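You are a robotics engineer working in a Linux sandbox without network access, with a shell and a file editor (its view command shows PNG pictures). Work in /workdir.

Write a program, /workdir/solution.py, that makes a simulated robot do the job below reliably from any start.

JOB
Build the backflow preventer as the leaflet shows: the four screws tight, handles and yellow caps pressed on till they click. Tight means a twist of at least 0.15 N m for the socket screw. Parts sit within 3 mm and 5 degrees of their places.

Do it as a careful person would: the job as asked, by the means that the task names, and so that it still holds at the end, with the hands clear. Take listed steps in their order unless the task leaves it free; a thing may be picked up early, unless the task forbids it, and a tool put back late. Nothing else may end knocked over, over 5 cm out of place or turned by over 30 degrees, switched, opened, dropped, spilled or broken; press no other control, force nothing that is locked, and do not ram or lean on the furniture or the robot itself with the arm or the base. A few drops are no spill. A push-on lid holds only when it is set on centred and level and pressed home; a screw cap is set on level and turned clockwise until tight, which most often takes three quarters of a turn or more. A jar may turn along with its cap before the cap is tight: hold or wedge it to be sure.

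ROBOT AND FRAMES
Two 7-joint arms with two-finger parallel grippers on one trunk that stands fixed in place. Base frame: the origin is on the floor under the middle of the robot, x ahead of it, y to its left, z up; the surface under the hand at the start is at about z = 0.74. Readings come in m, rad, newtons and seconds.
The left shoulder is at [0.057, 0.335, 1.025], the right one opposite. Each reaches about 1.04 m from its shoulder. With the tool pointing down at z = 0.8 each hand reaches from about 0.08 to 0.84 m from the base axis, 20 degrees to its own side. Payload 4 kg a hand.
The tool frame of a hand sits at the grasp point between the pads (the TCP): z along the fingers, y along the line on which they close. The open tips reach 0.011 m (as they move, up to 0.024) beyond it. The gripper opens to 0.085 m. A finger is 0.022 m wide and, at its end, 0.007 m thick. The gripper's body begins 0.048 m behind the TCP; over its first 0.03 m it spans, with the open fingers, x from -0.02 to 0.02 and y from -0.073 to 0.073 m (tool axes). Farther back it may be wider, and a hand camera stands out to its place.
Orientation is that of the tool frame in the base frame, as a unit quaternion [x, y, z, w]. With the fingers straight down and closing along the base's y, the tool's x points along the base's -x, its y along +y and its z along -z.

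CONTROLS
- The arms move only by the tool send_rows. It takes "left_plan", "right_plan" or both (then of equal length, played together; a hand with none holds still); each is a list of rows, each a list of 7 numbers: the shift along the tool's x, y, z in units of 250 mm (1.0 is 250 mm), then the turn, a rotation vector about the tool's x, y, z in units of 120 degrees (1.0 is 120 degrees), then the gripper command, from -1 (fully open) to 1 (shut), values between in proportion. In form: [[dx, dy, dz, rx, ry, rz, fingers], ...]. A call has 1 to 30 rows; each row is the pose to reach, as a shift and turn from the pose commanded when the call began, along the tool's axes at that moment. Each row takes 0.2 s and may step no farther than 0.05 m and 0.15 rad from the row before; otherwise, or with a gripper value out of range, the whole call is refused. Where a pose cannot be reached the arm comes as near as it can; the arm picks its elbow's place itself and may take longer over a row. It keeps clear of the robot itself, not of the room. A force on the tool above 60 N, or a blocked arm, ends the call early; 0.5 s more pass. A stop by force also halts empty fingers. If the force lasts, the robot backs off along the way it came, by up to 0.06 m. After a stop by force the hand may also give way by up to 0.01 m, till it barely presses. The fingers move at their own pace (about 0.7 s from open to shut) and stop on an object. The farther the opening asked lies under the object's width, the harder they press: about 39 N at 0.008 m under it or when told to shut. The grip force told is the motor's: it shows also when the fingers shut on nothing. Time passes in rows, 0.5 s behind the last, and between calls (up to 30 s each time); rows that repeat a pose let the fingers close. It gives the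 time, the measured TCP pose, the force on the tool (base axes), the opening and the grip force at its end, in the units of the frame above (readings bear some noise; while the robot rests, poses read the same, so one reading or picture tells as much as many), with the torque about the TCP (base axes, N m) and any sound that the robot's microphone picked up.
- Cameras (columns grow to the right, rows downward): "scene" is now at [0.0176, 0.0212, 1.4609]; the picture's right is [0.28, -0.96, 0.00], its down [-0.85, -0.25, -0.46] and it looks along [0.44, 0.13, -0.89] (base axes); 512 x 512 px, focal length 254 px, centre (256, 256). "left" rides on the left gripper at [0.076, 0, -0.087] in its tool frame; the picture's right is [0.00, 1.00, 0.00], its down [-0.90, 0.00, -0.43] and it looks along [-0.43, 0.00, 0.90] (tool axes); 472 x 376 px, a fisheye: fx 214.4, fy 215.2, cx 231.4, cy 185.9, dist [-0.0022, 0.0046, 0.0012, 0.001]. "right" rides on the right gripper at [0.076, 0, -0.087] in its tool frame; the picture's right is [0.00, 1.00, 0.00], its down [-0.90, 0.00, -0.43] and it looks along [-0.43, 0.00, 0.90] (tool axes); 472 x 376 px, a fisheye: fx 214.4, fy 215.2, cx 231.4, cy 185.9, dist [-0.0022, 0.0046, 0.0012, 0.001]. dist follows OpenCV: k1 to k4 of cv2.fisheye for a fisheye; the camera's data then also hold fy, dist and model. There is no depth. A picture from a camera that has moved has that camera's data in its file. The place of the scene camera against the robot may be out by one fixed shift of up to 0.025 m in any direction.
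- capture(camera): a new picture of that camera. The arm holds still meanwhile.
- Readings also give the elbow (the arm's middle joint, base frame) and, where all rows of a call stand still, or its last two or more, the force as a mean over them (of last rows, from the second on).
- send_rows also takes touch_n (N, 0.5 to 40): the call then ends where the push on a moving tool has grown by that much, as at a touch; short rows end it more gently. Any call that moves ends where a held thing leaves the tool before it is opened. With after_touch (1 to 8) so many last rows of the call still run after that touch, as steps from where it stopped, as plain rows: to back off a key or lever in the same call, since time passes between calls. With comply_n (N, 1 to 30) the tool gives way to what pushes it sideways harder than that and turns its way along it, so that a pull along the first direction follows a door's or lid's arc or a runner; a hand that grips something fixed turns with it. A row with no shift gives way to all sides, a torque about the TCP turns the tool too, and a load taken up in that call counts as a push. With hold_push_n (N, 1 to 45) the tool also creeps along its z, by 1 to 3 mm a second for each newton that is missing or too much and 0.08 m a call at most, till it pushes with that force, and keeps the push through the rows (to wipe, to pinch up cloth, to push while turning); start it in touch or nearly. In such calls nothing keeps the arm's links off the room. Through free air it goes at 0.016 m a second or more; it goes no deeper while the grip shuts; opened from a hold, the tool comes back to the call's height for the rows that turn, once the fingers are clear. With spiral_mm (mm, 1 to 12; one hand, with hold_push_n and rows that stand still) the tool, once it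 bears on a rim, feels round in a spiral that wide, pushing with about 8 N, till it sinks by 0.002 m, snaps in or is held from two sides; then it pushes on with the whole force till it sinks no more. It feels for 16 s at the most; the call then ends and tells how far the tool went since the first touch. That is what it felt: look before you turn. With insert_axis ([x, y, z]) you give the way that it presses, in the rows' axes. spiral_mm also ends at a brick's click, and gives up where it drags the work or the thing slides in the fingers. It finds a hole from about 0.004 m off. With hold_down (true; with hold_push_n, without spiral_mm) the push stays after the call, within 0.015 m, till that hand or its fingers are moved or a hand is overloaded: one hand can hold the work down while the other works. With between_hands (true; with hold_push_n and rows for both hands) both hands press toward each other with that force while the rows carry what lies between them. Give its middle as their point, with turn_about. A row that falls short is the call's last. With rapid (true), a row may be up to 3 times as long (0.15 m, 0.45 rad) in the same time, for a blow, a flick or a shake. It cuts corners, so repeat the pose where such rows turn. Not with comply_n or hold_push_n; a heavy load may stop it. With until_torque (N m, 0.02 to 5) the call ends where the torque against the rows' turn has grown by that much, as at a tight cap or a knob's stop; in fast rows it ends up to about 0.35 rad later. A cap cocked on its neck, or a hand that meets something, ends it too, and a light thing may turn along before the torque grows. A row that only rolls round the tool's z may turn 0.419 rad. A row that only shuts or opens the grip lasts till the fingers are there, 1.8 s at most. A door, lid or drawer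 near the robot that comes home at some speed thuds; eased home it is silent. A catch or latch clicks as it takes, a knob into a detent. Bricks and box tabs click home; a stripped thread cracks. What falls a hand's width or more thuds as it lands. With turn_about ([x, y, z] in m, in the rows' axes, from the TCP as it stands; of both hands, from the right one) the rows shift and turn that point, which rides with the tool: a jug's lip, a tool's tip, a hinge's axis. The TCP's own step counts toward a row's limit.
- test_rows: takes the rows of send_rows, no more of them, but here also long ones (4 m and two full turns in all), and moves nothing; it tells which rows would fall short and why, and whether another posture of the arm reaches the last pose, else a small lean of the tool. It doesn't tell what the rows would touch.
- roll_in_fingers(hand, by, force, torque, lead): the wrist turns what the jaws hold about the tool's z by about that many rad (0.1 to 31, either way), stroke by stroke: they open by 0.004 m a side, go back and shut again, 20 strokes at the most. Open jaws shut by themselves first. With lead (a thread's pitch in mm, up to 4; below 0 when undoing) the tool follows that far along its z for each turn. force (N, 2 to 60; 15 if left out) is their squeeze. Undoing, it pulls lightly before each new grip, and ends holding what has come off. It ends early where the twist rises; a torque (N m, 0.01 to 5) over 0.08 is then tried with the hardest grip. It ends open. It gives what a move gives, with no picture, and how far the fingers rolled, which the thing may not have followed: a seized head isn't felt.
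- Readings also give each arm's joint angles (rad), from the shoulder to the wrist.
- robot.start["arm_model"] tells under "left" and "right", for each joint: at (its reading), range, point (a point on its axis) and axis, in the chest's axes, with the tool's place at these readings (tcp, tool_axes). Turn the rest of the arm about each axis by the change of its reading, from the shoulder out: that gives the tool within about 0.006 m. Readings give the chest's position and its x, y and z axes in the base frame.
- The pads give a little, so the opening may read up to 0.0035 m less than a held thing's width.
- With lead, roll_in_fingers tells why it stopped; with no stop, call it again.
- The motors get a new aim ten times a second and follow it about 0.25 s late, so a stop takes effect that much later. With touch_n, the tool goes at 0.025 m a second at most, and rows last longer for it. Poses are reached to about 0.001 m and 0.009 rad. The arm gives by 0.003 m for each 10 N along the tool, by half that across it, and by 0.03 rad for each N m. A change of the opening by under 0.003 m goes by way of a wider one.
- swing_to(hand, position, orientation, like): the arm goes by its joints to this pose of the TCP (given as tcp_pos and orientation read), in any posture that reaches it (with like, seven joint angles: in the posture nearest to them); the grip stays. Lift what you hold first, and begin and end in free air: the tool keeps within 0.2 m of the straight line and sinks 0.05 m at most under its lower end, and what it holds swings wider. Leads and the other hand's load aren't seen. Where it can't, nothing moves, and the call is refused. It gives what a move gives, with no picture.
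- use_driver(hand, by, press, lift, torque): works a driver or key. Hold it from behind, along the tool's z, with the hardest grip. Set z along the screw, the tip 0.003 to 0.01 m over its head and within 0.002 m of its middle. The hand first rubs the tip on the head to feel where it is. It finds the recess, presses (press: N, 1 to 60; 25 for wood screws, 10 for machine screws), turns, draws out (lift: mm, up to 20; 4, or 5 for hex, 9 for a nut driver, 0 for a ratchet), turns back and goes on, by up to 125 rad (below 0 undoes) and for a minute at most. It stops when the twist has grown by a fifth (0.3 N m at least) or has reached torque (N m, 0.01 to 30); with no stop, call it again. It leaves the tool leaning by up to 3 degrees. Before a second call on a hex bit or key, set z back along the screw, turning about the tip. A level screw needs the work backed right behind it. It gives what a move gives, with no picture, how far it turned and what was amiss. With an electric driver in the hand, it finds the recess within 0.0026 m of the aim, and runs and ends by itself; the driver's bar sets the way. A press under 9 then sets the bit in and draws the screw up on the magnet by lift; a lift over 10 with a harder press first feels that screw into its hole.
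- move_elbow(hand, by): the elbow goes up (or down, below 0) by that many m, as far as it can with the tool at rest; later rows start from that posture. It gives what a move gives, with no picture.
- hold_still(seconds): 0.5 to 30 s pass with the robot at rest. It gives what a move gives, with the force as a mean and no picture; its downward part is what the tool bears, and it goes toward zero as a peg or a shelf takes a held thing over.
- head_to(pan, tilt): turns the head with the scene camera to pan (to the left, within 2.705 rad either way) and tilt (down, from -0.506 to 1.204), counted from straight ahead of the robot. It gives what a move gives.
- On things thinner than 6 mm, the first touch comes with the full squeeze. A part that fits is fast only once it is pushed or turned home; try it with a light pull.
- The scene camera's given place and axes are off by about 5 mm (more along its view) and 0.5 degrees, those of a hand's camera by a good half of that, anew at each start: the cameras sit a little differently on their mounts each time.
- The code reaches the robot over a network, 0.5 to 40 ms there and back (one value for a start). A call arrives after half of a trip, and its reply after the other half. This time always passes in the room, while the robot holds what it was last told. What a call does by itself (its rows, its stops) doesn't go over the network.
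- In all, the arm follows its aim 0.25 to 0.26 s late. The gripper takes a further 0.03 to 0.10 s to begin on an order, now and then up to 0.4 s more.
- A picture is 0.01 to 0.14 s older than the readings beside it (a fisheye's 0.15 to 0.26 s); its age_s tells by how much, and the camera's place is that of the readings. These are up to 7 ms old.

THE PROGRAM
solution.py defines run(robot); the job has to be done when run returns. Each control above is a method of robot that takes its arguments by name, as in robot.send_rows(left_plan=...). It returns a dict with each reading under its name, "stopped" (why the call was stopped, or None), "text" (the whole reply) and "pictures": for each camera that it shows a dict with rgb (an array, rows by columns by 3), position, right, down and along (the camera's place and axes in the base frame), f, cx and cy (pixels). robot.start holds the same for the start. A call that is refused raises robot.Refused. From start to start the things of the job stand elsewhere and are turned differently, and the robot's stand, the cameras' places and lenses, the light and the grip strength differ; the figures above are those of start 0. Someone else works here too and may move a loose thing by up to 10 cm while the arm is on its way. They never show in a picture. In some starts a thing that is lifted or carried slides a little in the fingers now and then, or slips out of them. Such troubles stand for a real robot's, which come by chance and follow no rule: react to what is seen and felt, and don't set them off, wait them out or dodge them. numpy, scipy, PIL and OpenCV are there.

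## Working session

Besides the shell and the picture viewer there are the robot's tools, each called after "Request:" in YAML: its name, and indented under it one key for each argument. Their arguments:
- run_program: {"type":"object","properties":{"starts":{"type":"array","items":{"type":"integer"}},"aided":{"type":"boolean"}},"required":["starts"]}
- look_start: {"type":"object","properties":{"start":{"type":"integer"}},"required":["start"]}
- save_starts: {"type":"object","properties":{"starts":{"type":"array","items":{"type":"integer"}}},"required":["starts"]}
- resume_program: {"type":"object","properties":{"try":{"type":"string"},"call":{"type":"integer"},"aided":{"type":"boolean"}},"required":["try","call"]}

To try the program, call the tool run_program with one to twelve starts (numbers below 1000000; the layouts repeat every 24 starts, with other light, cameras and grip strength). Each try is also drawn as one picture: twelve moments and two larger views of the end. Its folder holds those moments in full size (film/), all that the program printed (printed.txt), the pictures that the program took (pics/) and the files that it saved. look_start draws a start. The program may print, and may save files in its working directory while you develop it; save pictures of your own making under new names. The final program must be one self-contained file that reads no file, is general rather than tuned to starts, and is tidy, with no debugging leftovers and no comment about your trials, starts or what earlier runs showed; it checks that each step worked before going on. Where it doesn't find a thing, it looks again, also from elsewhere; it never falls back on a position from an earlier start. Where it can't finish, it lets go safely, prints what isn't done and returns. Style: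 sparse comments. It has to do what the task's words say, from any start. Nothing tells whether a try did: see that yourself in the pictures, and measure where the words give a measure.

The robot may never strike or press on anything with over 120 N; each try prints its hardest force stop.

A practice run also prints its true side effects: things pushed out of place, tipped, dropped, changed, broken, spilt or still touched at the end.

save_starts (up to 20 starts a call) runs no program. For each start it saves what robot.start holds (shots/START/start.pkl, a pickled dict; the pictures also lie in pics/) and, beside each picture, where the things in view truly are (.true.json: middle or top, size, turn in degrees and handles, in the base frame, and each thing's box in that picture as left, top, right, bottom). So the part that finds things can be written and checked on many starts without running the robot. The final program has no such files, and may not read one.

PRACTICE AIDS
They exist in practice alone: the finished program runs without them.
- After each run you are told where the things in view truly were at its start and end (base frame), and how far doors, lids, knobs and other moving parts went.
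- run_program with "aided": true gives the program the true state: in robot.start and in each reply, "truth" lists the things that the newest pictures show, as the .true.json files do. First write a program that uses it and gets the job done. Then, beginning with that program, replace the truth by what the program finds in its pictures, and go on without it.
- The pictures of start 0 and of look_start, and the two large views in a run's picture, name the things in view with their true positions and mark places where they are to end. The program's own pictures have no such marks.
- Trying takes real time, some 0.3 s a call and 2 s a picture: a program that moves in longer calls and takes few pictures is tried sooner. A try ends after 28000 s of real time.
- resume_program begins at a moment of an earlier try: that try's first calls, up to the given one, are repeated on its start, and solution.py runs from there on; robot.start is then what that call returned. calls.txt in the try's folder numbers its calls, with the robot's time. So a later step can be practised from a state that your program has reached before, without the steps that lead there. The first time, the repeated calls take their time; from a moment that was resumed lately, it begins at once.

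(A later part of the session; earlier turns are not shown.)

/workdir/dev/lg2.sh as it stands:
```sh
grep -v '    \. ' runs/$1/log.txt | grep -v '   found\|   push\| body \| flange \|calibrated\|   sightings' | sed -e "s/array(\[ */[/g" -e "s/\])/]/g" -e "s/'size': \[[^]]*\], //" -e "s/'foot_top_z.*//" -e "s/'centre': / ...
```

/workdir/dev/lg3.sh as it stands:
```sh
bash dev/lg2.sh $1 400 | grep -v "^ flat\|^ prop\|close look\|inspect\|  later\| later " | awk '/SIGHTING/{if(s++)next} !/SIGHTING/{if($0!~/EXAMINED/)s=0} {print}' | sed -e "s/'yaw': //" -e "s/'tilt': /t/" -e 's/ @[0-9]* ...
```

Request:
run_program:
  starts: [48,49,50,51,52,53,54,55,56,57,58,59]
  aided: false

```text
start 48: the program ran to its end; ended at 1452 s after 550 calls; force stops 0; side effects: none; picture: runs/031_start48/film.png
truly, at the start (base frame, m): check seat middle [0.21, -0.011, 0.75], turned -173.0 degrees; check poppet middle [0.279, -0.063, 0.756], turned -110.0 degrees; check seat middle [0.447, 0.202, 0.75], turned -72.0 degrees; check poppet middle [0.249, -0.111, 0.756], turned 81.0 degrees; cover gasket middle [0.354, 0.308, 0.759], turned -86.0 degrees; domed cover middle [0.26, 0.381, 0.756], turned 101.0 degrees; socket screw middle [0.413, 0.276, 0.756], turned 174.0 degrees; socket screw middle [0.477, -0.086, 0.756], turned 16.0 degrees; socket screw middle [0.32, -0.137, 0.756], turned -89.0 degrees; socket screw middle [0.302, -0.181, 0.756], turned -85.0 degrees; wing handle middle [0.444, 0.059, 0.749], turned -75.0 degrees; wing handle middle [0.276, 0.064, 0.749], turned 59.0 degrees; test cap middle [0.434, 0.127, 0.748], turned -11.0 degrees; test cap middle [0.324, 0.179, 0.748], turned 58.0 degrees; test cap middle [0.335, 0.129, 0.748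], turned 53.0 degrees; tee hex key middle [0.498, 0.356, 0.808], turned -2.0 degrees
truly, at the end (base frame, m): cover gasket middle [0.496, 0.141, 0.801], turned -90.0 degrees; domed cover middle [0.495, 0.139, 0.819], turned -90.0 degrees; socket screw middle [0.477, 0.082, 0.816], turned 104.0 degrees; socket screw middle [0.477, 0.198, 0.816], turned 17.0 degrees; socket screw middle [0.513, 0.082, 0.816], turned -129.0 degrees; socket screw middle [0.302, -0.181, 0.756], turned -85.0 degrees; wing handle middle [0.444, 0.059, 0.749], turned -75.0 degrees; wing handle middle [0.276, 0.064, 0.749], turned 59.0 degrees; test cap middle [0.434, 0.127, 0.748], turned -11.0 degrees; test cap middle [0.324, 0.179, 0.748], turned 58.0 degrees; test cap middle [0.335, 0.129, 0.748], turned 53.0 degrees; tee hex key middle [0.498, 0.356, 0.808], turned -2.0 degrees; blue plug middle [0.412, -0.436, 0.747], turned -90.0 degrees; green plug middle [0.412, -0.392, 0.747], turned -90.0 degrees; holed grey pipe middle [0.46, -0.82, 0.768], turned 0.0 degrees; key block middle [0.498, 0.356, 0.761], turned -2.0 degrees
Not done: no hand can take a screw to its place. Still to fit: screw, handle, cap.

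start 49: the program ran to its end; ended at 1372 s after 574 calls; force stops 0; side effects: none; picture: runs/031_start49/film.png
truly, at the start (base frame, m): check seat middle [0.407, 0.187, 0.75], turned 128.0 degrees; check poppet middle [0.428, 0.126, 0.756], turned 15.0 degrees; check seat middle [0.303, -0.075, 0.75], turned -61.0 degrees; check poppet middle [0.341, 0.207, 0.756], turned -20.0 degrees; cover gasket middle [0.432, 0.298, 0.759], turned -103.0 degrees; domed cover middle [0.307, 0.333, 0.756], turned -58.0 degrees; socket screw middle [0.38, -0.102, 0.756], turned -109.0 degrees; socket screw middle [0.312, 0.036, 0.756], turned -33.0 degrees; socket screw middle [0.38, 0.134, 0.756], turned 35.0 degrees; wing handle middle [0.314, -0.15, 0.749], turned -9.0 degrees; wing handle middle [0.409, 0.022, 0.749], turned 21.0 degrees; test cap middle [0.304, 0.135, 0.748], turned 57.0 degrees; test cap middle [0.362, -0.03, 0.748], turned -84.0 degrees; test cap middle [0.496, 0.134, 0.748], turned -154.0 degrees; tee hex key middle [0.539, 0.314, 0.808], turned 4.0 degrees; screw block middle [0.43, -0.095, 0.753], turned -90.0 degrees
truly, at the end (base frame, m): cover gasket middle [0.545, 0.091, 0.801], turned -90.0 degrees; domed cover middle [0.545, 0.09, 0.819], turned -90.0 degrees; socket screw middle [0.563, 0.032, 0.808], turned 9.0 degrees; socket screw middle [0.527, 0.148, 0.808], turned 26.0 degrees; socket screw middle [0.527, 0.032, 0.808], turned 33.0 degrees; wing handle middle [0.545, -0.04, 0.807], turned -90.0 degrees; wing handle middle [0.545, 0.22, 0.807], turned -90.0 degrees; test cap middle [0.545, 0.0, 0.805], turned 89.0 degrees; test cap middle [0.495, 0.09, 0.805], turned -38.0 degrees; test cap middle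 [0.545, 0.18, 0.805], turned -36.0 degrees; blue plug middle [0.462, -0.486, 0.747], turned -90.0 degrees; green plug middle [0.462, -0.442, 0.747], turned -90.0 degrees; green drip tube middle [0.363, -0.418, 0.744]; green plug middle [0.462, -0.394, 0.747], turned -90.0 degrees; tee hex key middle [0.539, 0.314, 0.808], turned 4.0 degrees; red plug middle [0.462, -0.35, 0.747], turned -90.0 degrees

start 50: the program ran to its end; ended at 1675 s after 684 calls; force stops 0; side effects: none; picture: runs/031_start50/film.png
truly, at the start (base frame, m): check seat middle [0.544, -0.141, 0.75], turned 0.0 degrees; check poppet middle [0.647, 0.094, 0.756], turned -47.0 degrees; check seat middle [0.7, -0.245, 0.75], turned -115.0 degrees; check poppet middle [0.682, -0.058, 0.756], turned 82.0 degrees; cover gasket middle [0.63, 0.224, 0.759], turned -101.0 degrees; domed cover middle [0.513, 0.191, 0.756], turned -106.0 degrees; socket screw middle [0.709, 0.116, 0.756], turned -25.0 degrees; socket screw middle [0.694, -0.127, 0.756], turned 87.0 degrees; socket screw middle [0.558, -0.056, 0.756], turned -142.0 degrees; wing handle middle [0.576, 0.013, 0.749], turned 4.0 degrees; wing handle middle [0.57, -0.239, 0.749], turned -133.0 degrees; test cap middle [0.499, -0.285, 0.748], turned -8.0 degrees; test cap middle [0.498, -0.201, 0.748], turned -79.0 degrees; test cap middle [0.706, 0.012, 0.748], turned 85.0 degrees; gasket rest middle [0.63, 0.224, 0.749], turned -101.0 degrees; tee hex key middle [0.758, 0.228, 0.808], turned 11.0 degrees
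truly, at the end (base frame, m): cover gasket middle [0.746, -0.009, 0.801], turned -90.0 degrees; domed cover middle [0.746, -0.009, 0.819], turned -90.0 degrees; socket screw middle [0.727, -0.068, 0.808], turned 96.0 degrees; wing handle middle [0.745, 0.12, 0.807], turned -90.0 degrees; wing handle middle [0.745, -0.14, 0.807], turned -91.0 degrees; test cap middle [0.745, 0.08, 0.805], turned -38.0 degrees; test cap middle [0.745, -0.1, 0.805], turned 172.0 degrees; test cap middle [0.695, -0.01, 0.805], turned 109.0 degrees; green drip tube middle [0.563, -0.518, 0.744]; red drip tube middle [0.563, -0.426, 0.744]; blue plug middle [0.662, -0.586, 0.747], turned -90.0 degrees; green plug middle [0.662, -0.542, 0.747], turned -90.0 degrees; green plug middle [0.662, -0.494, 0.747], turned -90.0 degrees; red plug middle [0.662, -0.45, 0.747], turned -90.0 degrees; yellow drip tube middle [0.563, -0.334, 0.744]; red plug middle [0.662, -0.402, 0.747], turned -90.0 degrees

start 51: the program ran to its end; ended at 1478 s after 659 calls; force stops 0; side effects: none; picture: runs/031_start51/film.png
truly, at the start (base frame, m): check seat middle [0.39, 0.178, 0.75], turned 179.0 degrees; check poppet middle [0.339, -0.147, 0.756], turned -7.0 degrees; check seat middle [0.458, 0.014, 0.75], turned -120.0 degrees; check poppet middle [0.46, 0.183, 0.756], turned 125.0 degrees; cover gasket middle [0.475, 0.292, 0.759], turned -89.0 degrees; domed cover middle [0.366, 0.298, 0.756], turned 122.0 degrees; socket screw middle [0.354, 0.108, 0.756], turned 30.0 degrees; socket screw middle [0.403, -0.019, 0.756], turned -110.0 degrees; socket screw middle [0.4, 0.033, 0.756], turned -69.0 degrees; socket screw middle [0.422, -0.174, 0.756], turned -83.0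 degrees; wing handle middle [0.646, 0.146, 0.749], turned 91.0 degrees; wing handle middle [0.455, 0.087, 0.749], turned 70.0 degrees; test cap middle [0.516, 0.072, 0.748], turned -93.0 degrees; test cap middle [0.538, -0.113, 0.748], turned -131.0 degrees; test cap middle [0.336, 0.013, 0.748], turned -13.0 degrees; tee hex key middle [0.611, 0.342, 0.808], turned -8.0 degrees
truly, at the end (base frame, m): cover gasket middle [0.595, 0.09, 0.801], turned -90.0 degrees; domed cover middle [0.594, 0.091, 0.819], turned 90.0 degrees; socket screw middle [0.577, 0.032, 0.808], turned -96.0 degrees; socket screw middle [0.613, 0.032, 0.808], turned -21.0 degrees; socket screw middle [0.577, 0.148, 0.808], turned -69.0 degrees; wing handle middle [0.595, 0.22, 0.807], turned 90.0 degrees; wing handle middle [0.595, -0.04, 0.807], turned 89.0 degrees; test cap middle [0.595, 0.0, 0.805], turned 149.0 degrees; test cap middle [0.595, 0.18, 0.805], turned 138.0 degrees; test cap middle [0.545, 0.09, 0.805], turned 34.0 degrees; blue plug middle [0.512, -0.486, 0.747], turned -90.0 degrees; green drip tube middle [0.413, -0.418, 0.744]; green plug middle [0.512, -0.442, 0.747], turned -90.0 degrees; green plug middle [0.512, -0.394, 0.747], turned -90.0 degrees; tee hex key middle [0.611, 0.342, 0.808], turned -8.0 degrees; red plug middle [0.512, -0.35, 0.747], turned -90.0 degrees

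start 52: the program ran to its end; ended at 662 s after 275 calls; force stops 0; side effects: none; picture: runs/031_start52/film.png
truly, at the start (base frame, m): check seat middle [0.342, -0.029, 0.75], turned -24.0 degrees; check poppet middle [0.508, 0.199, 0.756], turned 39.0 degrees; check seat middle [0.6, 0.126, 0.75], turned 166.0 degrees; check poppet middle [0.447, 0.117, 0.756], turned 11.0 degrees; cover gasket middle [0.45, 0.315, 0.759], turned -123.0 degrees; domed cover middle [0.327, 0.296, 0.756], turned -78.0 degrees; socket screw middle [0.324, 0.109, 0.756], turned 121.0 degrees; socket screw middle [0.352, 0.05, 0.756], turned 137.0 degrees; socket screw middle [0.492, 0.147, 0.756], turned -119.0 degrees; socket screw middle [0.29, -0.12, 0.756], turned 21.0 degrees; wing handle middle [0.282, 0.033, 0.749], turned 115.0 degrees; wing handle middle [0.388, 0.108, 0.749], turned 40.0 degrees; test cap middle [0.399, -0.193, 0.748], turned 173.0 degrees; test cap middle [0.488, -0.019, 0.748], turned -92.0 degrees; test cap middle [0.329, 0.158, 0.748], turned 87.0 degrees; tee hex key middle [0.598, 0.36, 0.808], turned -5.0 degrees
truly, at the end (base frame, m): check seat middle [0.545, 0.111, 0.8], turned -22.0 degrees; check poppet middle [0.546, 0.111, 0.814], turned 11.0 degrees; check seat middle [0.545, 0.069, 0.8], turned 118.0 degrees; check poppet middle [0.545, 0.07, 0.814], turned 11.0 degrees; cover gasket middle [0.51, 0.155, 0.789], turned 110.0 degrees; domed cover middle [0.327, 0.296, 0.756], turned -78.0 degrees; socket screw middle [0.324, 0.109, 0.756], turned 121.0 degrees; socket screw middle [0.352, 0.05, 0.756], turned 137.0 degrees; socket screw middle [0.505, 0.134, 0.745], turned -131.0 degrees; socket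 screw middle [0.29, -0.12, 0.756], turned 21.0 degrees; wing handle middle [0.282, 0.033, 0.749], turned 115.0 degrees; wing handle middle [0.388, 0.108, 0.749], turned 40.0 degrees; test cap middle [0.399, -0.193, 0.748], turned 173.0 degrees; test cap middle [0.488, -0.019, 0.748], turned -92.0 degrees; test cap middle [0.329, 0.158, 0.748], turned 87.0 degrees; blue plug middle [0.462, -0.486, 0.747], turned -90.0 degrees
Not done: a gasket was not found. Still to fit: gasket, cover, screw, handle, cap.

start 53: the program ran to its end; ended at 1395 s after 639 calls; force stops 0; side effects: none; picture: runs/031_start53/film.png
truly, at the start (base frame, m): check seat middle [0.557, 0.019, 0.75], turned -122.0 degrees; check poppet middle [0.378, -0.202, 0.756], turned -107.0 degrees; check seat middle [0.411, -0.273, 0.75], turned 1.0 degrees; check poppet middle [0.535, -0.262, 0.756], turned 81.0 degrees; cover gasket middle [0.47, 0.14, 0.759], turned -90.0 degrees; domed cover middle [0.348, 0.163, 0.756], turned -58.0 degrees; socket screw middle [0.47, -0.078, 0.756], turned 100.0 degrees; socket screw middle [0.363, -0.256, 0.756], turned -44.0 degrees; socket screw middle [0.608, -0.274, 0.756], turned 48.0 degrees; socket screw middle [0.434, -0.041, 0.756], turned 52.0 degrees; wing handle middle [0.414, -0.098, 0.749], turned -1.0 degrees; wing handle middle [0.539, -0.096, 0.749], turned -152.0 degrees; test cap middle [0.502, 0.008, 0.748], turned 32.0 degrees; test cap middle [0.316, -0.238, 0.748], turned -15.0 degrees; tee hex key middle [0.563, 0.165, 0.808], turned 8.0 degrees; screw block middle [0.48, -0.245, 0.753], turned -90.0 degrees
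truly, at the end (base frame, m): cover gasket middle [0.595, -0.059, 0.801], turned -90.0 degrees; domed cover middle [0.595, -0.059, 0.819], turned -90.0 degrees; socket screw middle [0.613, -0.118, 0.808], turned 53.0 degrees; socket screw middle [0.577, -0.002, 0.808], turned -29.0 degrees; socket screw middle [0.577, -0.118, 0.808], turned 157.0 degrees; wing handle middle [0.595, -0.19, 0.807], turned 90.0 degrees; wing handle middle [0.595, 0.07, 0.807], turned -90.0 degrees; test cap middle [0.595, -0.15, 0.805], turned 19.0 degrees; test cap middle [0.545, -0.06, 0.805], turned 2.0 degrees; test cap middle [0.595, 0.03, 0.805], turned -46.0 degrees; green drip tube middle [0.413, -0.568, 0.744]; green plug middle [0.512, -0.592, 0.747], turned -90.0 degrees; red drip tube middle [0.413, -0.476, 0.744]; green plug middle [0.512, -0.544, 0.747], turned -90.0 degrees; blue plug middle [0.512, -0.636, 0.747], turned -90.0 degrees; red plug middle [0.512, -0.5, 0.747], turned -90.0 degrees

start 54: the program ran to its end; ended at 1476 s after 660 calls; force stops 0; side effects: none; picture: runs/031_start54/film.png
truly, at the start (base frame, m): check seat middle [0.433, 0.282, 0.75], turned -66.0 degrees; check poppet middle [0.252, -0.025, 0.756], turned -99.0 degrees; check seat middle [0.24, 0.068, 0.75], turned 149.0 degrees; check poppet middle [0.263, -0.079, 0.756], turned 126.0 degrees; cover gasket middle [0.36, 0.295, 0.759], turned -89.0 degrees; domed cover middle [0.277, 0.281, 0.756], turned -85.0 degrees; socket screw middle [0.328, -0.235, 0.756], turned 2.0 degrees; socket screw middle [0.427, 0.065, 0.756], turned -142.0 degrees; socket screw middle [0.318, 0.072, 0.756], turned 98.0 degrees; socket screw middle [0.317, -0.148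, 0.756], turned -126.0 degrees; wing handle middle [0.403, 0.136, 0.749], turned -174.0 degrees; wing handle middle [0.437, 0.0, 0.749], turned 90.0 degrees; test cap middle [0.47, -0.188, 0.748], turned 160.0 degrees; test cap middle [0.374, 0.031, 0.748], turned -122.0 degrees; test cap middle [0.298, 0.019, 0.748], turned -176.0 degrees; red plug middle [0.412, -0.302, 0.747], turned -90.0 degrees
truly, at the end (base frame, m): cover gasket middle [0.495, 0.091, 0.801], turned -90.0 degrees; domed cover middle [0.495, 0.09, 0.819], turned -90.0 degrees; socket screw middle [0.513, 0.032, 0.808], turned 4.0 degrees; socket screw middle [0.477, 0.032, 0.808], turned -114.0 degrees; wing handle middle [0.495, -0.04, 0.807], turned 91.0 degrees; wing handle middle [0.495, 0.22, 0.807], turned 90.0 degrees; test cap middle [0.445, 0.09, 0.805], turned -73.0 degrees; test cap middle [0.495, 0.0, 0.805], turned -147.0 degrees; blue plug middle [0.412, -0.486, 0.747], turned -90.0 degrees; green plug middle [0.412, -0.442, 0.747], turned -90.0 degrees; green plug middle [0.412, -0.394, 0.747], turned -90.0 degrees; green drip tube middle [0.313, -0.418, 0.744]; red plug middle [0.412, -0.35, 0.747], turned -90.0 degrees; tee hex key middle [0.599, 0.329, 0.808], turned -18.0 degrees; red drip tube middle [0.313, -0.326, 0.744]; red plug middle [0.412, -0.302, 0.747], turned -90.0 degrees

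start 55: the program ran to its end; ended at 1324 s after 587 calls; force stops 0; side effects: none; picture: runs/031_start55/film.png
truly, at the start (base frame, m): check seat middle [0.392, 0.001, 0.75], turned -31.0 degrees; check poppet middle [0.392, 0.064, 0.756], turned -88.0 degrees; check seat middle [0.49, 0.081, 0.75], turned -53.0 degrees; check poppet middle [0.323, 0.006, 0.756], turned -64.0 degrees; cover gasket middle [0.458, 0.268, 0.759], turned -90.0 degrees; domed cover middle [0.362, 0.344, 0.756], turned -74.0 degrees; socket screw middle [0.527, 0.186, 0.756], turned 68.0 degrees; socket screw middle [0.495, 0.161, 0.756], turned 83.0 degrees; socket screw middle [0.549, 0.077, 0.756], turned -45.0 degrees; socket screw middle [0.615, -0.098, 0.756], turned -129.0 degrees; wing handle middle [0.322, 0.073, 0.749], turned -76.0 degrees; wing handle middle [0.422, -0.08, 0.749], turned 101.0 degrees; test cap middle [0.324, -0.07, 0.748], turned -58.0 degrees; test cap middle [0.535, 0.262, 0.748], turned 69.0 degrees; test cap middle [0.33, -0.199, 0.748], turned -88.0 degrees; gasket rest middle [0.458, 0.268, 0.749], turned -90.0 degrees
truly, at the end (base frame, m): cover gasket middle [0.595, 0.14, 0.801], turned -89.0 degrees; domed cover middle [0.595, 0.14, 0.819], turned -90.0 degrees; socket screw middle [0.577, 0.198, 0.808], turned 50.0 degrees; socket screw middle [0.613, 0.082, 0.808], turned -72.0 degrees; socket screw middle [0.577, 0.082, 0.808], turned -69.0 degrees; wing handle middle [0.595, 0.27, 0.807], turned -89.0 degrees; wing handle middle [0.595, 0.01, 0.807], turned 89.0 degrees; test cap middle [0.595, 0.05, 0.805], turned -88.0 degrees; test cap middle [0.545, 0.14, 0.805], turned 80.0 degrees; test cap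 middle [0.595, 0.23, 0.805], turned -27.0 degrees; tee hex key middle [0.561, 0.412, 0.808], turned -3.0 degrees; blue plug middle [0.512, -0.436, 0.747], turned -90.0 degrees; key block middle [0.561, 0.412, 0.761], turned -3.0 degrees; green plug middle [0.511, -0.392, 0.747], turned -90.0 degrees; green drip tube middle [0.412, -0.368, 0.744]; green plug middle [0.511, -0.344, 0.747], turned -90.0 degrees

start 56: the program ran to its end; ended at 1446 s after 628 calls; force stops 0; side effects: none; picture: runs/031_start56/film.png
truly, at the start (base frame, m): check seat middle [0.406, 0.021, 0.75], turned -15.0 degrees; check poppet middle [0.311, -0.101, 0.756], turned 120.0 degrees; check seat middle [0.313, -0.024, 0.75], turned -109.0 degrees; check poppet middle [0.491, -0.044, 0.756], turned -147.0 degrees; cover gasket middle [0.411, 0.241, 0.759], turned -86.0 degrees; domed cover middle [0.308, 0.208, 0.756], turned -108.0 degrees; socket screw middle [0.497, 0.128, 0.756], turned 108.0 degrees; socket screw middle [0.413, 0.139, 0.756], turned 45.0 degrees; socket screw middle [0.36, 0.067, 0.756], turned 56.0 degrees; socket screw middle [0.484, -0.098, 0.756], turned 132.0 degrees; wing handle middle [0.478, 0.184, 0.749], turned -98.0 degrees; wing handle middle [0.537, -0.228, 0.749], turned 112.0 degrees; test cap middle [0.46, 0.045, 0.748], turned 80.0 degrees; test cap middle [0.341, -0.185, 0.748], turned 31.0 degrees; test cap middle [0.499, 0.018, 0.748], turned -58.0 degrees; tee hex key middle [0.607, 0.275, 0.808], turned 12.0 degrees
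truly, at the end (base frame, m): cover gasket middle [0.545, 0.04, 0.801], turned -90.0 degrees; domed cover middle [0.545, 0.04, 0.819], turned -90.0 degrees; socket screw middle [0.563, -0.018, 0.808], turned -130.0 degrees; socket screw middle [0.527, 0.098, 0.808], turned 109.0 degrees; socket screw middle [0.527, -0.018, 0.808], turned -166.0 degrees; wing handle middle [0.545, 0.17, 0.807], turned -90.0 degrees; wing handle middle [0.545, -0.09, 0.807], turned -90.0 degrees; test cap middle [0.545, 0.13, 0.805], turned 170.0 degrees; test cap middle [0.495, 0.04, 0.805], turned 91.0 degrees; test cap middle [0.545, -0.05, 0.805], turned 2.0 degrees; blue plug middle [0.462, -0.536, 0.747], turned -90.0 degrees; green plug middle [0.462, -0.492, 0.747], turned -90.0 degrees; green drip tube middle [0.363, -0.468, 0.744]; green plug middle [0.462, -0.444, 0.747], turned -90.0 degrees; red plug middle [0.462, -0.4, 0.747], turned -90.0 degrees; red drip tube middle [0.363, -0.376, 0.744]

start 57: the program ran to its end; ended at 1562 s after 625 calls; force stops 0; side effects: none; picture: runs/031_start57/film.png
truly, at the start (base frame, m): check seat middle [0.562, 0.032, 0.75], turned 158.0 degrees; check poppet middle [0.427, -0.074, 0.756], turned 167.0 degrees; check seat middle [0.363, -0.195, 0.75], turned -128.0 degrees; check poppet middle [0.643, -0.015, 0.756], turned 46.0 degrees; cover gasket middle [0.471, 0.141, 0.759], turned -91.0 degrees; domed cover middle [0.375, 0.156, 0.756], turned -100.0 degrees; socket screw middle [0.481, -0.06, 0.756], turned 149.0 degrees; socket screw middle [0.404, 0.004, 0.756], turned 151.0 degrees; socket screw middle [0.486, 0.044, 0.756], turned -95.0 degrees; socket screw middle [0.438, 0.045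, 0.756], turned -75.0 degrees; wing handle middle [0.354, -0.292, 0.749], turned -178.0 degrees; wing handle middle [0.425, -0.285, 0.749], turned 84.0 degrees; test cap middle [0.374, -0.05, 0.748], turned -159.0 degrees; test cap middle [0.559, -0.075, 0.748], turned 64.0 degrees; test cap middle [0.46, 0.002, 0.748], turned -64.0 degrees; tee hex key middle [0.589, 0.174, 0.808], turned -17.0 degrees
truly, at the end (base frame, m): cover gasket middle [0.595, -0.06, 0.801], turned -90.0 degrees; domed cover middle [0.595, -0.059, 0.819], turned -90.0 degrees; socket screw middle [0.613, -0.118, 0.808], turned 90.0 degrees; socket screw middle [0.577, -0.002, 0.808], turned -37.0 degrees; socket screw middle [0.577, -0.118, 0.808], turned -67.0 degrees; wing handle middle [0.595, 0.07, 0.807], turned 91.0 degrees; wing handle middle [0.595, -0.19, 0.807], turned -90.0 degrees; test cap middle [0.545, -0.06, 0.805], turned 156.0 degrees; test cap middle [0.595, -0.15, 0.805], turned -168.0 degrees; green drip tube middle [0.413, -0.568, 0.744]; green plug middle [0.512, -0.592, 0.747], turned -90.0 degrees; green plug middle [0.512, -0.544, 0.747], turned -90.0 degrees; red drip tube middle [0.413, -0.476, 0.744]; blue plug middle [0.512, -0.636, 0.747], turned -90.0 degrees; red plug middle [0.512, -0.5, 0.747], turned -90.0 degrees; red plug middle [0.512, -0.452, 0.747], turned -90.0 degrees

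start 58: the program ran to its end; ended at 737 s after 333 calls; force stops 0; side effects: none; picture: runs/031_start58/film.png
truly, at the start (base frame, m): check seat middle [0.509, -0.18, 0.75], turned -149.0 degrees; check poppet middle [0.4, -0.001, 0.756], turned -160.0 degrees; check seat middle [0.312, -0.039, 0.75], turned -72.0 degrees; check poppet middle [0.281, -0.151, 0.756], turned 146.0 degrees; cover gasket middle [0.365, 0.172, 0.759], turned -84.0 degrees; domed cover middle [0.255, 0.242, 0.756], turned -90.0 degrees; socket screw middle [0.249, 0.006, 0.756], turned -56.0 degrees; socket screw middle [0.266, -0.036, 0.756], turned 32.0 degrees; socket screw middle [0.315, -0.108, 0.756], turned -60.0 degrees; socket screw middle [0.56, -0.231, 0.756], turned 177.0 degrees; wing handle middle [0.465, 0.128, 0.749], turned -73.0 degrees; wing handle middle [0.452, -0.058, 0.749], turned 176.0 degrees; test cap middle [0.327, 0.014, 0.748], turned -119.0 degrees; test cap middle [0.234, 0.112, 0.748], turned -94.0 degrees; test cap middle [0.271, 0.061, 0.748], turned -112.0 degrees; tee hex key middle [0.484, 0.261, 0.808], turned 20.0 degrees
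truly, at the end (base frame, m): cover gasket middle [0.494, 0.04, 0.801], turned -90.0 degrees; domed cover middle [0.495, 0.04, 0.819], turned -90.0 degrees; socket screw middle [0.513, 0.098, 0.816], turned -75.0 degrees; socket screw middle [0.513, -0.018, 0.816], turned 47.0 degrees; socket screw middle [0.477, 0.098, 0.816], turned -69.0 degrees; socket screw middle [0.56, -0.231, 0.756], turned 177.0 degrees; wing handle middle [0.442, 0.106, 0.749], turned -73.0 degrees; wing handle middle [0.452, -0.058, 0.749], turned 176.0 degrees; test cap middle [0.327, 0.014, 0.748], turned -119.0 degrees; test cap middle [0.234, 0.112, 0.748], turned -94.0 degrees; test cap middle [0.271, 0.061, 0.748], turned -112.0 degrees; blue plug middle [0.412, -0.536, 0.747], turned -90.0 degrees; green plug middle [0.412, -0.492, 0.747], turned -90.0 degrees; green plug middle [0.412, -0.444, 0.747], turned -90.0 degrees; green drip tube middle [0.313, -0.468, 0.744]; red plug middle [0.412, -0.4, 0.747], turned -90.0 degrees
Not done: something is in the hand's way. Still to fit: screw, handle, cap.

start 59: the program ran to its end; ended at 1408 s after 619 calls; force stops 0; side effects: none; picture: runs/031_start59/film.png
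truly, at the start (base frame, m): check seat middle [0.447, 0.153, 0.75], turned 171.0 degrees; check poppet middle [0.65, 0.244, 0.756], turned -117.0 degrees; check seat middle [0.446, -0.06, 0.75], turned -87.0 degrees; check poppet middle [0.606, 0.064, 0.756], turned 36.0 degrees; cover gasket middle [0.575, 0.368, 0.759], turned -93.0 degrees; domed cover middle [0.467, 0.335, 0.756], turned -107.0 degrees; socket screw middle [0.643, 0.197, 0.756], turned -17.0 degrees; socket screw middle [0.556, 0.065, 0.756], turned 95.0 degrees; socket screw middle [0.627, -0.034, 0.756], turned -163.0 degrees; socket screw middle [0.686, -0.12, 0.756], turned 109.0 degrees; wing handle middle [0.523, 0.145, 0.749], turned -95.0 degrees; wing handle middle [0.504, -0.183, 0.749], turned 173.0 degrees; test cap middle [0.453, 0.033, 0.748], turned -136.0 degrees; test cap middle [0.453, 0.099, 0.748], turned 64.0 degrees; test cap middle [0.519, 0.073, 0.748], turned 169.0 degrees; yellow drip tube middle [0.512, -0.184, 0.744]
truly, at the end (base frame, m): cover gasket middle [0.696, 0.14, 0.801], turned 90.0 degrees; domed cover middle [0.695, 0.14, 0.819], turned 90.0 degrees; socket screw middle [0.677, 0.198, 0.808], turned 99.0 degrees; socket screw middle [0.677, 0.082, 0.808], turned -120.0 degrees; wing handle middle [0.695, 0.01, 0.807], turned -90.0 degrees; wing handle middle [0.695, 0.27, 0.807], turned 90.0 degrees; test cap middle [0.645, 0.14, 0.805], turned -106.0 degrees; test cap middle [0.695, 0.05, 0.805], turned 4.0 degrees; green drip tube middle [0.512, -0.368, 0.744]; blue plug middle [0.612, -0.436, 0.747], turned -90.0 degrees; rubber patch middle [0.485, -0.845, 0.748], turned -90.0 degrees; gasket rest middle [0.575, 0.368, 0.749], turned -93.0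 degrees; green plug middle [0.611, -0.392, 0.747], turned -90.0 degrees; green plug middle [0.611, -0.344, 0.747], turned -90.0 degrees; red drip tube middle [0.512, -0.276, 0.744]; tee hex key middle [0.75, 0.4, 0.808], turned -15.0 degrees
```

```bash
cd /workdir; for k in 48 52 58; do echo "== $k"; bash dev/lg3.sh 031_start$k 150 | grep -v "ITEM\|SIGHTING\|push\|found" | tail -32; done
```

```text
== 48
 99.7 PLAN seat right cost 4.6 tilt 0.0 w 31+14 [-285.2 -151.2 -60. ] -> [ -0. -21. -10.] tilt 0.00
 159.0 PLAN seat right cost 5.3 tilt 0.1 w 31+14 [-48.2 62.0 -60. ] -> [ 0. 21. -10.] tilt 0.15
 193.5 PLAN poppet left cost 1.0 tilt 0.0 w 15+14 [-215.4 -203.3 -60. ] -> [ -0. -21. -2.] tilt 0.00
 234.3 PLAN poppet left cost 0.1 tilt 0.0 w 15+14 [-245.4 -251.3 -60. ] -> [ 0. 21. -2.] tilt 0.00
 244.4 TROUBLE the poppet is not where it was
 336.2 EXAMINED poppet 4 ([301.7, -90.2, 755.9 ], [0., 0., 1.]) None
 336.2 PLAN poppet left cost 0.7 tilt 0.0 w 15+14 [-192.6 -230.6 -60. ] -> [ 0. 21. -2.] tilt 0.00
 391.3 PLAN gasket right cost 8.2 tilt 0.0 w 56+14 [-141.1 167.3 -42. ] -> [0. 0. 0.] tilt 0.00
 429.7 PLAN cover left cost 6.9 tilt 0.6 w 56+14 [-235.0 240.8 -60. ] -> [0. 0. 3.] tilt 0.60
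 443.8 TROUBLE the cover is not where it was
 544.6 EXAMINED cover 3 ([259.4 , 380.6, 755.5 ], [0., 0., 1.]) None
 544.6 PLAN cover left cost 5.9 tilt 0.6 w 56+14 [-235.7 240.2 -60. ] -> [0. 0. 3.] tilt 0.60
 611.1 PLAN screw left cost 0.1 tilt 0.0 w 13+14 [ -17.7 -225.6 -60. ] -> [-18. 58. -1.] tilt 0.00
 646.8 PLAN screw left cost 1.2 tilt 0.0 w 13+14 [-81.8 135.3 -60. ] -> [-18. -58. -1.] tilt 0.00
 710.2 EXAMINED screw 4 ([476.9 , 82.4, 816.1], [-0.0, -0. , 1. ]) None
 710.2 PLAN screw left cost 6.2 tilt 0.0 w 13+14 [-173.9 -277.3 -60. ] -> [ 18. -58. -1.] tilt 0.00
 792.1 EXAMINED screw 4 ([512.9, 82.2, 815.9], [-0.0, -0.0, 1. ]) None
 792.1 TROUBLE no hand can take a screw to its place
 904.6 EXAMINED screw 4 ([493.2, 262.1, 744.9 ], [-0.9, 0.0, 0.1]) None
 904.6 TROUBLE no hand can take a screw to its place
1042.7 EXAMINED screw 4 ([491.3, 263.7, 744.9 ], [-0.8 , -0.5, 0.1]) None
1042.7 TROUBLE no hand can take a screw to its place
1182.8 EXAMINED screw 4 None None
1230.1 EXAMINED screw 4 ([457.8, 161.5, 763.8 ], [-0.9, -0.1, 0.2]) None
1230.1 TROUBLE no hand can take a screw to its place
1345.9 EXAMINED screw 4 None None
1397.5 EXAMINED screw 4 ([491.0, 264.2 , 744.9 ], [-0.7, -0.6 , 0.1]) None
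1397.5 TROUBLE no hand can take a screw to its place
== 52
 93.1 PLAN seat right cost 3.6 tilt 0.0 w 31+14 [-202.7 -119.2 -60. ] -> [ 0. 21. -10.] tilt 0.00
 152.2 PLAN seat left cost 4.5 tilt 0.0 w 31+14 [ 55.6 35.7 -60. ] -> [ 0. -21. -10.] tilt 0.00
 187.7 PLAN poppet left cost 0.0 tilt 0.0 w 15+14 [-97.7 26.6 -60. ] -> [ 0. -21. -2.] tilt 0.00
 216.9 PLAN poppet left cost 3.6 tilt 0.1 w 15+14 [-36.2 109.0 -60. ] -> [ 0. 21. -2.] tilt 0.15
 245.4 PLAN gasket left cost 7.4 tilt 0.0 w 56+14 [-94.9 224.5 -42. ] -> [0. 0. 0.] tilt 0.00
 269.3 TROUBLE the gasket slipped out of the fingers
 348.6 EXAMINED gasket 4 None None
 404.3 EXAMINED gasket 4 None None
 516.3 EXAMINED gasket 4 None None
 624.9 EXAMINED gasket 4 None None
== 58
 94.7 PLAN handle right cost 30.2 tilt 0.5 w 0+0 [-28.8 87.5 -60. ] -> None tilt 0.50
 183.0 EXAMINED handle 4 ([442.1, 105.7, 749.1], [0., 0., 1.]) None
 183.0 PLAN seat right cost 3.6 tilt 0.0 w 31+14 [ 13.9 -220.6 -60. ] -> [ -0. 21. -10.] tilt 0.00
 250.0 PLAN seat right cost 4.2 tilt 0.0 w 31+14 [-182.7 -79.0 -60. ] -> [ -0. -21. -10.] tilt 0.00
 281.0 PLAN poppet right cost 0.0 tilt 0.0 w 15+14 [-94.8 -40.6 -60. ] -> [ -0. -21. -2.] tilt 0.00
 310.9 PLAN poppet left cost 1.0 tilt 0.0 w 15+14 [-213.1 -191.1 -60. ] -> [-0. 21. -2.] tilt 0.00
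 348.8 PLAN gasket right cost 7.6 tilt 0.0 w 56+14 [-129.6 132.4 -42. ] -> [0. 0. 0.] tilt 0.00
 388.4 PLAN cover right cost 2.5 tilt 0.0 w 56+14 [-239.6 202.7 -60. ] -> [0. 0. 3.] tilt 0.00
 422.5 PLAN screw right cost 0.4 tilt 0.0 w 13+14 [-245.5 -33.6 -60. ] -> [18. 58. -1.] tilt 0.00
 462.1 PLAN screw left cost 1.0 tilt 0.0 w 13+14 [-228.4 -76.1 -60. ] -> [ 18. -58. -1.] tilt 0.00
 502.3 PLAN screw left cost 0.2 tilt 0.0 w 13+14 [-180.0 -148.0 -60. ] -> [-18. 58. -1.] tilt 0.00
 536.5 PLAN screw right cost 6.2 tilt 0.1 w 13+14 [ 64.8 -271.6 -60. ] -> [-18. -58. -1.] tilt 0.15
 553.6 TROUBLE something is in the hand's way
 556.8 PLAN screw right cost 5.5 tilt 0.0 w 13+14 [ 64.8 -271.6 -60. ] -> [-18. -58. -1.] tilt 0.00
 567.5 TROUBLE something is in the hand's way
 570.5 PLAN screw right cost 5.7 tilt 0.0 w 13+14 [ 64.8 -271.6 -60. ] -> [-18. -58. -1.] tilt 0.00
 582.1 TROUBLE something is in the hand's way
 585.4 PLAN screw right cost 5.8 tilt 0.0 w 13+14 [ 64.8 -271.6 -60. ] -> [-18. -58. -1.] tilt 0.00
 592.5 TROUBLE the screw is not where it was
 686.2 EXAMINED screw 4 ([559.6, -231.2, 756.5 ], [0., 0., 1.]) None
 686.2 PLAN screw left cost 4.5 tilt 0.3 w 13+14 [ 64.6 -271.5 -60. ] -> [-18. -58. -1.] tilt 0.30
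 725.5 contact [-0.3 3.4 -0.4] [ 0.0 -0.0 -0.0] [11.4 21.1 15.4]
 727.3 TROUBLE something is in the hand's way
```

```bash
cd /workdir; for k in 49 50 51 53 54 55 56 57 59; do echo "== $k"; grep -h "TROUBLE\|SLID\|KEY\|contact\|-> None" runs/031_start$k/log.txt | cut -c1-150; grep -h "by hand\|key tight" runs/031_start$k/log.txt | awk '{printf "%s %s %s; ", $3,$4,$5} END{print ""}'; done
```

```text
== 49
 293.8 #150 TROUBLE the cover is not where it was @551
by hand True; by hand True; by hand True; by hand True; 
== 50
  86.9 #53 PLAN cap right cost 27.7 tilt 1.12 w 64+0 [-39.02  21.77 -60.  ] -> None tilt 1.12 @432
by hand True; by hand True; by hand True; by hand True; 
== 51
 242.1 #121 TROUBLE the fingers missed the poppet @462
by hand True; by hand True; by hand True; by hand True; 
== 53
1052.5 #438 KEY right cost 0.8 tilt 0.15 @1485
by hand False; key tight None; key tight None; key tight None; key tight None; 
== 54
1024.9 #428 KEY left cost 0.1 tilt 0.00 @1419
1307.0 #597 TROUBLE the cap is not where it was @1804
by hand False; key tight None; key tight None; key tight None; key tight None; 
== 55
1013.3 #434 TROUBLE the handle is not where it was @1300
by hand True; by hand True; by hand True; by hand True; 
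== 56
by hand True; by hand True; by hand True; by hand True; 
== 57
  91.9 #56 PLAN cap left cost 33.0 tilt 0.80 w 64+0 [-35.88 -15.83 -60.  ] -> None tilt 0.80 @495
 237.3 #89 TROUBLE the seat is not where it was @765
by hand True; by hand True; by hand True; by hand True; 
== 59
 307.5 #165    contact [-1.5 -0.7  2.3] [-0.01 -0.06 -0.02] [-18.88   0.17 -47.63]
 309.2 #166 TROUBLE something is in the hand's way @497
by hand True; by hand True; by hand True; by hand True; 
```

```bash
cd /workdir; grep -n "found screw\|SIGHTING\|inspect screw\|TROUBLE" runs/031_start48/log.txt | cut -c1-140 | head -50; ls runs/031_start48/film
```

```text
70:  99.7 #59    found screw 0.64 [413.41 275.69 740.  ] -0
74:  99.7 #59    found screw 0.55 [476.4  -86.24 740.  ] -0
77:  99.7 #59    found screw 0.40 [ 319.9  -137.07  740.  ] -0
78:  99.7 #59    found screw 0.38 [ 301.83 -181.08  740.  ] -0
166: 244.4 #124 TROUBLE the poppet is not where it was @470
192: 271.1 #144    found screw 0.57 [413.29 275.37 740.  ] -0
195: 271.1 #144    found screw 0.53 [476.76 -86.48 740.  ] -0
197: 271.1 #144    found screw 0.41 [ 320.16 -137.42  740.  ] -0
198: 271.1 #144    found screw 0.38 [ 301.83 -181.08  740.  ] -0
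199: 271.1 #144 SIGHTING poppet 0.61 [302.01 -90.27 755.9 ] [0. 0. 1.] @911
281: 443.8 #207 TROUBLE the cover is not where it was @1109
306: 471.7 #227    found screw 0.55 [413.2  275.54 740.  ] -0
309: 471.7 #227    found screw 0.51 [476.69 -85.55 740.  ] -0
310: 471.7 #227    found screw 0.38 [ 320.39 -137.02  740.  ] -0
311: 471.7 #227    found screw 0.30 [653.21  22.54 740.  ] -0
312: 471.7 #227 SIGHTING cover 0.50 [259.96 381.21 755.5 ] [0. 0. 1.] @1457
337: 544.6 #244 SIGHTING cover 0.10 [211.07  -6.43 763.38] [ 0.92  0.04 -0.39] @1589
383: 646.8 #281    inspect screw 0.62 0.1
411: 682.8 #301    inspect screw 0.76 3.7
460: 764.8 #337    inspect screw 0.71 3.6
485: 792.1 #354 TROUBLE no hand can take a screw to its place @1880
512: 844.8 #374 SIGHTING screw 0.25 [450.1  207.12 744.9 ] [0.99 0.   0.12] @1966
538: 904.6 #392 SIGHTING screw 0.21 [515.72 200.38 801.94] [-0.06 -0.14  0.99] @2040
539: 904.6 #392 SIGHTING screw 0.20 [ 302.08 -181.35  756.5 ] [0. 0. 1.] @2040
540: 904.6 #392 TROUBLE no hand can take a screw to its place @2084
567: 983.0 #412 SIGHTING screw 0.25 [449.74 206.54 744.9 ] [ 0.99 -0.02  0.12] @2185
593:1042.7 #430 SIGHTING screw 0.20 [516.34 196.28 801.69] [-0.12  0.13  0.98] @2249
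594:1042.7 #430 SIGHTING screw 0.18 [ 302.32 -181.3   756.5 ] [0. 0. 1.] @2249
595:1042.7 #430 TROUBLE no hand can take a screw to its place @2301
624:1123.6 #452 SIGHTING screw 0.24 [449.62 205.52 744.9 ] [0.99 0.05 0.12] @2394
650:1182.8 #470 SIGHTING screw 0.21 [485.76 140.66 838.8 ] [-0.99  0.08  0.13] @2453
677:1230.1 #489 SIGHTING screw 0.21 [361.64 262.22 744.9 ] [ 0.99 -0.11  0.12] @2501
678:1230.1 #489 TROUBLE no hand can take a screw to its place @2514
705:1288.4 #509 SIGHTING screw 0.22 [485.37 140.45 838.01] [-0.99  0.09  0.12] @2596
732:1345.9 #528 SIGHTING screw 0.22 [450.05 210.06 744.9 ] [ 0.99 -0.02  0.12] @2656
758:1397.5 #546 SIGHTING screw 0.24 [507.81 170.91 801.9 ] [ 0.97 -0.01  0.24] @2703
759:1397.5 #546 TROUBLE no hand can take a screw to its place @2751
00_0s.png
01_37s.png
02_77s.png
03_155s.png
04_219s.png
05_319s.png
06_446s.png
07_639s.png
08_833s.png
09_1093s.png
10_1283s.png
11_1452s.png
```

```bash
cd /workdir; awk '$1>540 && $1<593' runs/031_start58/log.txt | cut -c1-215; awk '$1>715' runs/031_start58/log.txt | cut -c1-215 | head -12
```

```text
 542.4 #257     . send_rows l 15  [404.  580.6 999.4] gap 19.4 grip 0.0 F [-0.7, -0.1, -0.5] T [0.03, -0.03, -0.04] q [-0.32  0.33  0.42  1.63 -0.14  1.21  0.15] 
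 545.2 #258     . send_rows r 11  [ 570.4 -231.2  915. ] gap 26.7 grip 0.0 F [-0.3, -0.9, -0.7] T [0.02, -0.01, -0.02] q [ 0.32  0.72  0.28  1.25 -0.2   1.35 -0.04] 
 549.0 #259     . send_rows r 9 {'touch_n': 7} [ 569.7 -230.4  844.7] gap 26.7 grip 0.1 F [-0.9, 1.1, 0.9] T [0.03, 0.0, -0.02] q [ 0.31  0.79  0.25  1.36 -0.22  1.16 -0.01] stopped in row 8 (right hand): the force 
 550.4 #260     . send_rows r 4 {'touch_n': 7} [ 569.9 -231.3  844.6] gap 26.7 grip 0.0 F [-1.1, -0.4, 1.4] T [-0.02, -0.01, -0.02] q [ 0.31  0.79  0.26  1.36 -0.21  1.16 -0.02] stopped in row 3 (right hand): the fo
 551.8 #261     . send_rows r 4 {'touch_n': 7} [ 570.1 -231.1  844.6] gap 26.7 grip 0.1 F [1.7, 1.0, -0.4] T [0.01, 0.01, -0.02] q [ 0.31  0.79  0.25  1.36 -0.21  1.16 -0.02] stopped in row 3 (right hand): the force
 553.6 #262     . send_rows r 6  [ 569.1 -231.7  874.1] gap 26.7 grip 0.1 F [0.3, 0.4, 0.3] T [0.01, -0.03, 0.01] q [ 0.31  0.76  0.26  1.33 -0.2   1.22 -0.03] 
 553.6 #262 TROUBLE something is in the hand's way @1005
 554.6 #263     . hold_still r 0 {'seconds': 0.5} [ 569.  -231.7  873.9] gap 26.7 grip 0.0 F [-0.1, 0.2, -0.6] T [-0.05, 0.02, -0.01] q [ 0.31  0.76  0.26  1.33 -0.2   1.22 -0.03] 
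 555.7 #264     . hold_still r 0 {'seconds': 0.5} [ 569.  -231.6  874. ] gap 26.7 grip 0.0 F [0.7, 0.4, 0.3] T [-0.01, 0.01, 0.0] q [ 0.31  0.76  0.26  1.33 -0.2   1.22 -0.03] 
 556.8 #265     . send_rows r 3  [ 568.8 -232.2  915.6] gap 26.7 grip 0.0 F [0.1, -0.1, 0.2] T [-0.01, -0.02, 0.01] q [ 0.31  0.71  0.26  1.28 -0.19  1.32 -0.04] 
 556.8 #265 PLAN screw right cost 5.5 tilt 0.00 w 13+14 [  64.89 -271.62  -60.  ] -> [-18. -58.  -1.] tilt 0.00 @1009
 559.6 #266     . send_rows r 5  [ 561.3 -231.2  915.4] gap 26.7 grip 0.0 F [0.4, 0.0, -0.3] T [0.06, 0.03, 0.03] q [ 0.27  0.59  0.13  1.48 -0.08  1.07  0.41] 
 563.3 #267     . send_rows r 9 {'touch_n': 7} [ 559.9 -230.8  849.6] gap 26.7 grip 0.0 F [-1.7, 0.2, 0.7] T [-0.03, 0.01, 0.03] q [ 0.27  0.68  0.12  1.56 -0.09  0.92  0.4 ] stopped in row 7 (right hand): the force
 564.5 #268     . send_rows r 4 {'touch_n': 7} [ 560.3 -231.2  849.6] gap 26.7 grip 0.0 F [0.5, 0.3, 0.4] T [-0.01, 0.0, -0.02] q [ 0.27  0.67  0.12  1.57 -0.09  0.9   0.4 ] stopped in row 2 (right hand): the force 
 565.7 #269     . send_rows r 4 {'touch_n': 7} [ 560.  -231.2  849.7] gap 26.7 grip 0.0 F [-0.1, 0.6, 1.6] T [-0.03, 0.01, -0.01] q [ 0.26  0.67  0.11  1.57 -0.09  0.91  0.41] stopped in row 2 (right hand): the forc
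 567.5 #270     . send_rows r 6  [ 560.7 -232.5  879.9] gap 27.0 grip 0.1 F [0.4, 0.1, -0.1] T [0.01, 0.01, 0.02] q [ 0.26  0.63  0.11  1.53 -0.08  0.98  0.41] 
 567.5 #270 TROUBLE something is in the hand's way @1015
 568.5 #271     . hold_still r 0 {'seconds': 0.5} [ 560.6 -232.5  879.7] gap 26.5 grip 0.1 F [-0.6, 0.1, 0.3] T [-0.02, 0.01, 0.0] q [ 0.26  0.63  0.11  1.53 -0.08  0.98  0.41] 
 569.5 #272     . hold_still r 0 {'seconds': 0.5} [ 560.7 -232.5  879.7] gap 26.5 grip 0.1 F [0.6, 0.7, 0.0] T [0.02, -0.02, -0.02] q [ 0.26  0.63  0.11  1.53 -0.08  0.98  0.41] 
 570.5 #273     . send_rows r 2  [ 560.3 -232.7  915.4] gap 26.5 grip 0.1 F [-0.7, -0.1, -0.4] T [-0.01, -0.01, 0.02] q [ 0.26  0.59  0.11  1.49 -0.08  1.07  0.4 ] 
 570.5 #273 PLAN screw right cost 5.7 tilt 0.00 w 13+14 [  64.89 -271.62  -60.  ] -> [-18. -58.  -1.] tilt 0.00 @1020
 574.3 #274     . send_rows r 9  [ 560.5 -231.1  915.4] gap 26.5 grip 0.1 F [0.4, -1.3, 1.5] T [0.02, 0.03, -0.02] q [ 0.42  0.6   0.37  1.49 -0.23  1.1  -0.52] 
 577.9 #275     . send_rows r 9 {'touch_n': 7} [ 559.7 -230.3  849.5] gap 27.4 grip 0.0 F [-0.5, 0.8, 0.8] T [-0.01, 0.03, 0.0] q [ 0.4   0.69  0.34  1.57 -0.27  0.93 -0.5 ] stopped in row 7 (right hand): the force 
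 579.1 #276     . send_rows r 4 {'touch_n': 7} [ 559.8 -231.   849.8] gap 26.7 grip 0.0 F [-1.2, 0.5, 0.2] T [0.03, -0.01, 0.01] q [ 0.4   0.69  0.34  1.57 -0.27  0.93 -0.49] stopped in row 2 (right hand): the force
 580.4 #277     . send_rows r 4 {'touch_n': 7} [ 559.9 -231.1  849.8] gap 27.3 grip 0.6 F [-0.9, 0.3, -0.1] T [0.0, 0.04, -0.01] q [ 0.4   0.69  0.34  1.57 -0.26  0.93 -0.5 ] stopped in row 2 (right hand): the force
 582.1 #278     . send_rows r 6  [ 559.8 -232.1  879. ] gap 26.6 grip 0.1 F [0.5, 0.1, 0.8] T [-0.01, -0.01, 0.0] q [ 0.41  0.64  0.35  1.55 -0.25  0.99 -0.51] 
 582.1 #278 TROUBLE something is in the hand's way @1026
 583.2 #279     . hold_still r 0 {'seconds': 0.5} [ 559.7 -232.2  878.8] gap 26.6 grip 0.1 F [-0.7, -0.3, -0.1] T [-0.03, 0.01, 0.05] q [ 0.41  0.64  0.35  1.55 -0.25  0.99 -0.51] 
 584.2 #280     . hold_still r 0 {'seconds': 0.5} [ 559.7 -232.2  878.8] gap 26.6 grip 0.1 F [-0.9, 0.3, 0.2] T [-0.03, -0.01, 0.02] q [ 0.41  0.64  0.35  1.55 -0.25  0.99 -0.51] 
 585.4 #281     . send_rows r 3  [ 559.5 -231.8  914.6] gap 26.6 grip 0.2 F [0.8, 0.1, 0.7] T [0.04, 0.0, 0.0] q [ 0.41  0.59  0.36  1.5  -0.23  1.08 -0.53] 
 585.4 #281 PLAN screw right cost 5.8 tilt 0.00 w 13+14 [  64.89 -271.62  -60.  ] -> [-18. -58.  -1.] tilt 0.00 @1031
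 588.4 #282     . send_rows r 5  [ 560.6 -231.2  916.2] gap 26.6 grip 0.1 F [-0.1, 0.1, 0.6] T [-0.02, 0.01, 0.02] q [ 0.48  0.62  0.49  1.49 -0.31  1.12 -0.99] 
 592.5 #283     . send_rows r 9 {'touch_n': 7} [ 559.1 -232.   837.8] gap 26.6 grip 0.1 F [-0.3, 0.4, 0.2] T [0.03, -0.01, -0.05] q [ 0.46  0.72  0.44  1.58 -0.36  0.93 -0.94] 
 592.5 #284     . capture right
 592.5 #284    close look 0.08 [-0.04 -0.29] 0.0
 592.5 #284 TROUBLE the screw is not where it was @1035
      flat 0.66/316 [442.1 105.7 749.2] 1.00 
      prop 0.54/314 [442.1 105.8 748.5] 1.00 
      prop 0.54/313 [442.  105.8 748.4] 1.00 
      prop 0.47/319 [442.3 105.7 748.5] 1.00 
      flat 0.32/331 [442.2 105.7 748.3] 0.00
      flat 0.70/293 [ 559.7 -231.3  756.5] 1.00 
      prop 0.56/291 [ 559.6 -231.2  756.7] 1.00 
      flat 0.39/395 [ 558.4 -230.6  756.5] -1.00 
      prop 0.39/319 [ 561.9 -233.1  756.9] 0.98 
      prop 0.39/319 [ 558.6 -234.4  756.8] 0.97
 718.5 #325     . send_rows l 17  [ 544.9 -218.2  915.3] gap 27.6 grip 0.0 F [-0.6, -0.1, 0.4] T [0.0, 0.01, -0.01] q [ 0.83  0.92 -0.07  0.87  0.1   1.05 -0.11] 
 722.7 #326     . send_rows l 9 {'touch_n': 7} [ 547.  -217.9  836.4] gap 27.6 grip 0.1 F [-0.3, -0.5, -0.3] T [-0.02, 0.02, -0.01] q [ 0.82  1.   -0.07  0.98  0.1   0.87 -0.12] 
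```

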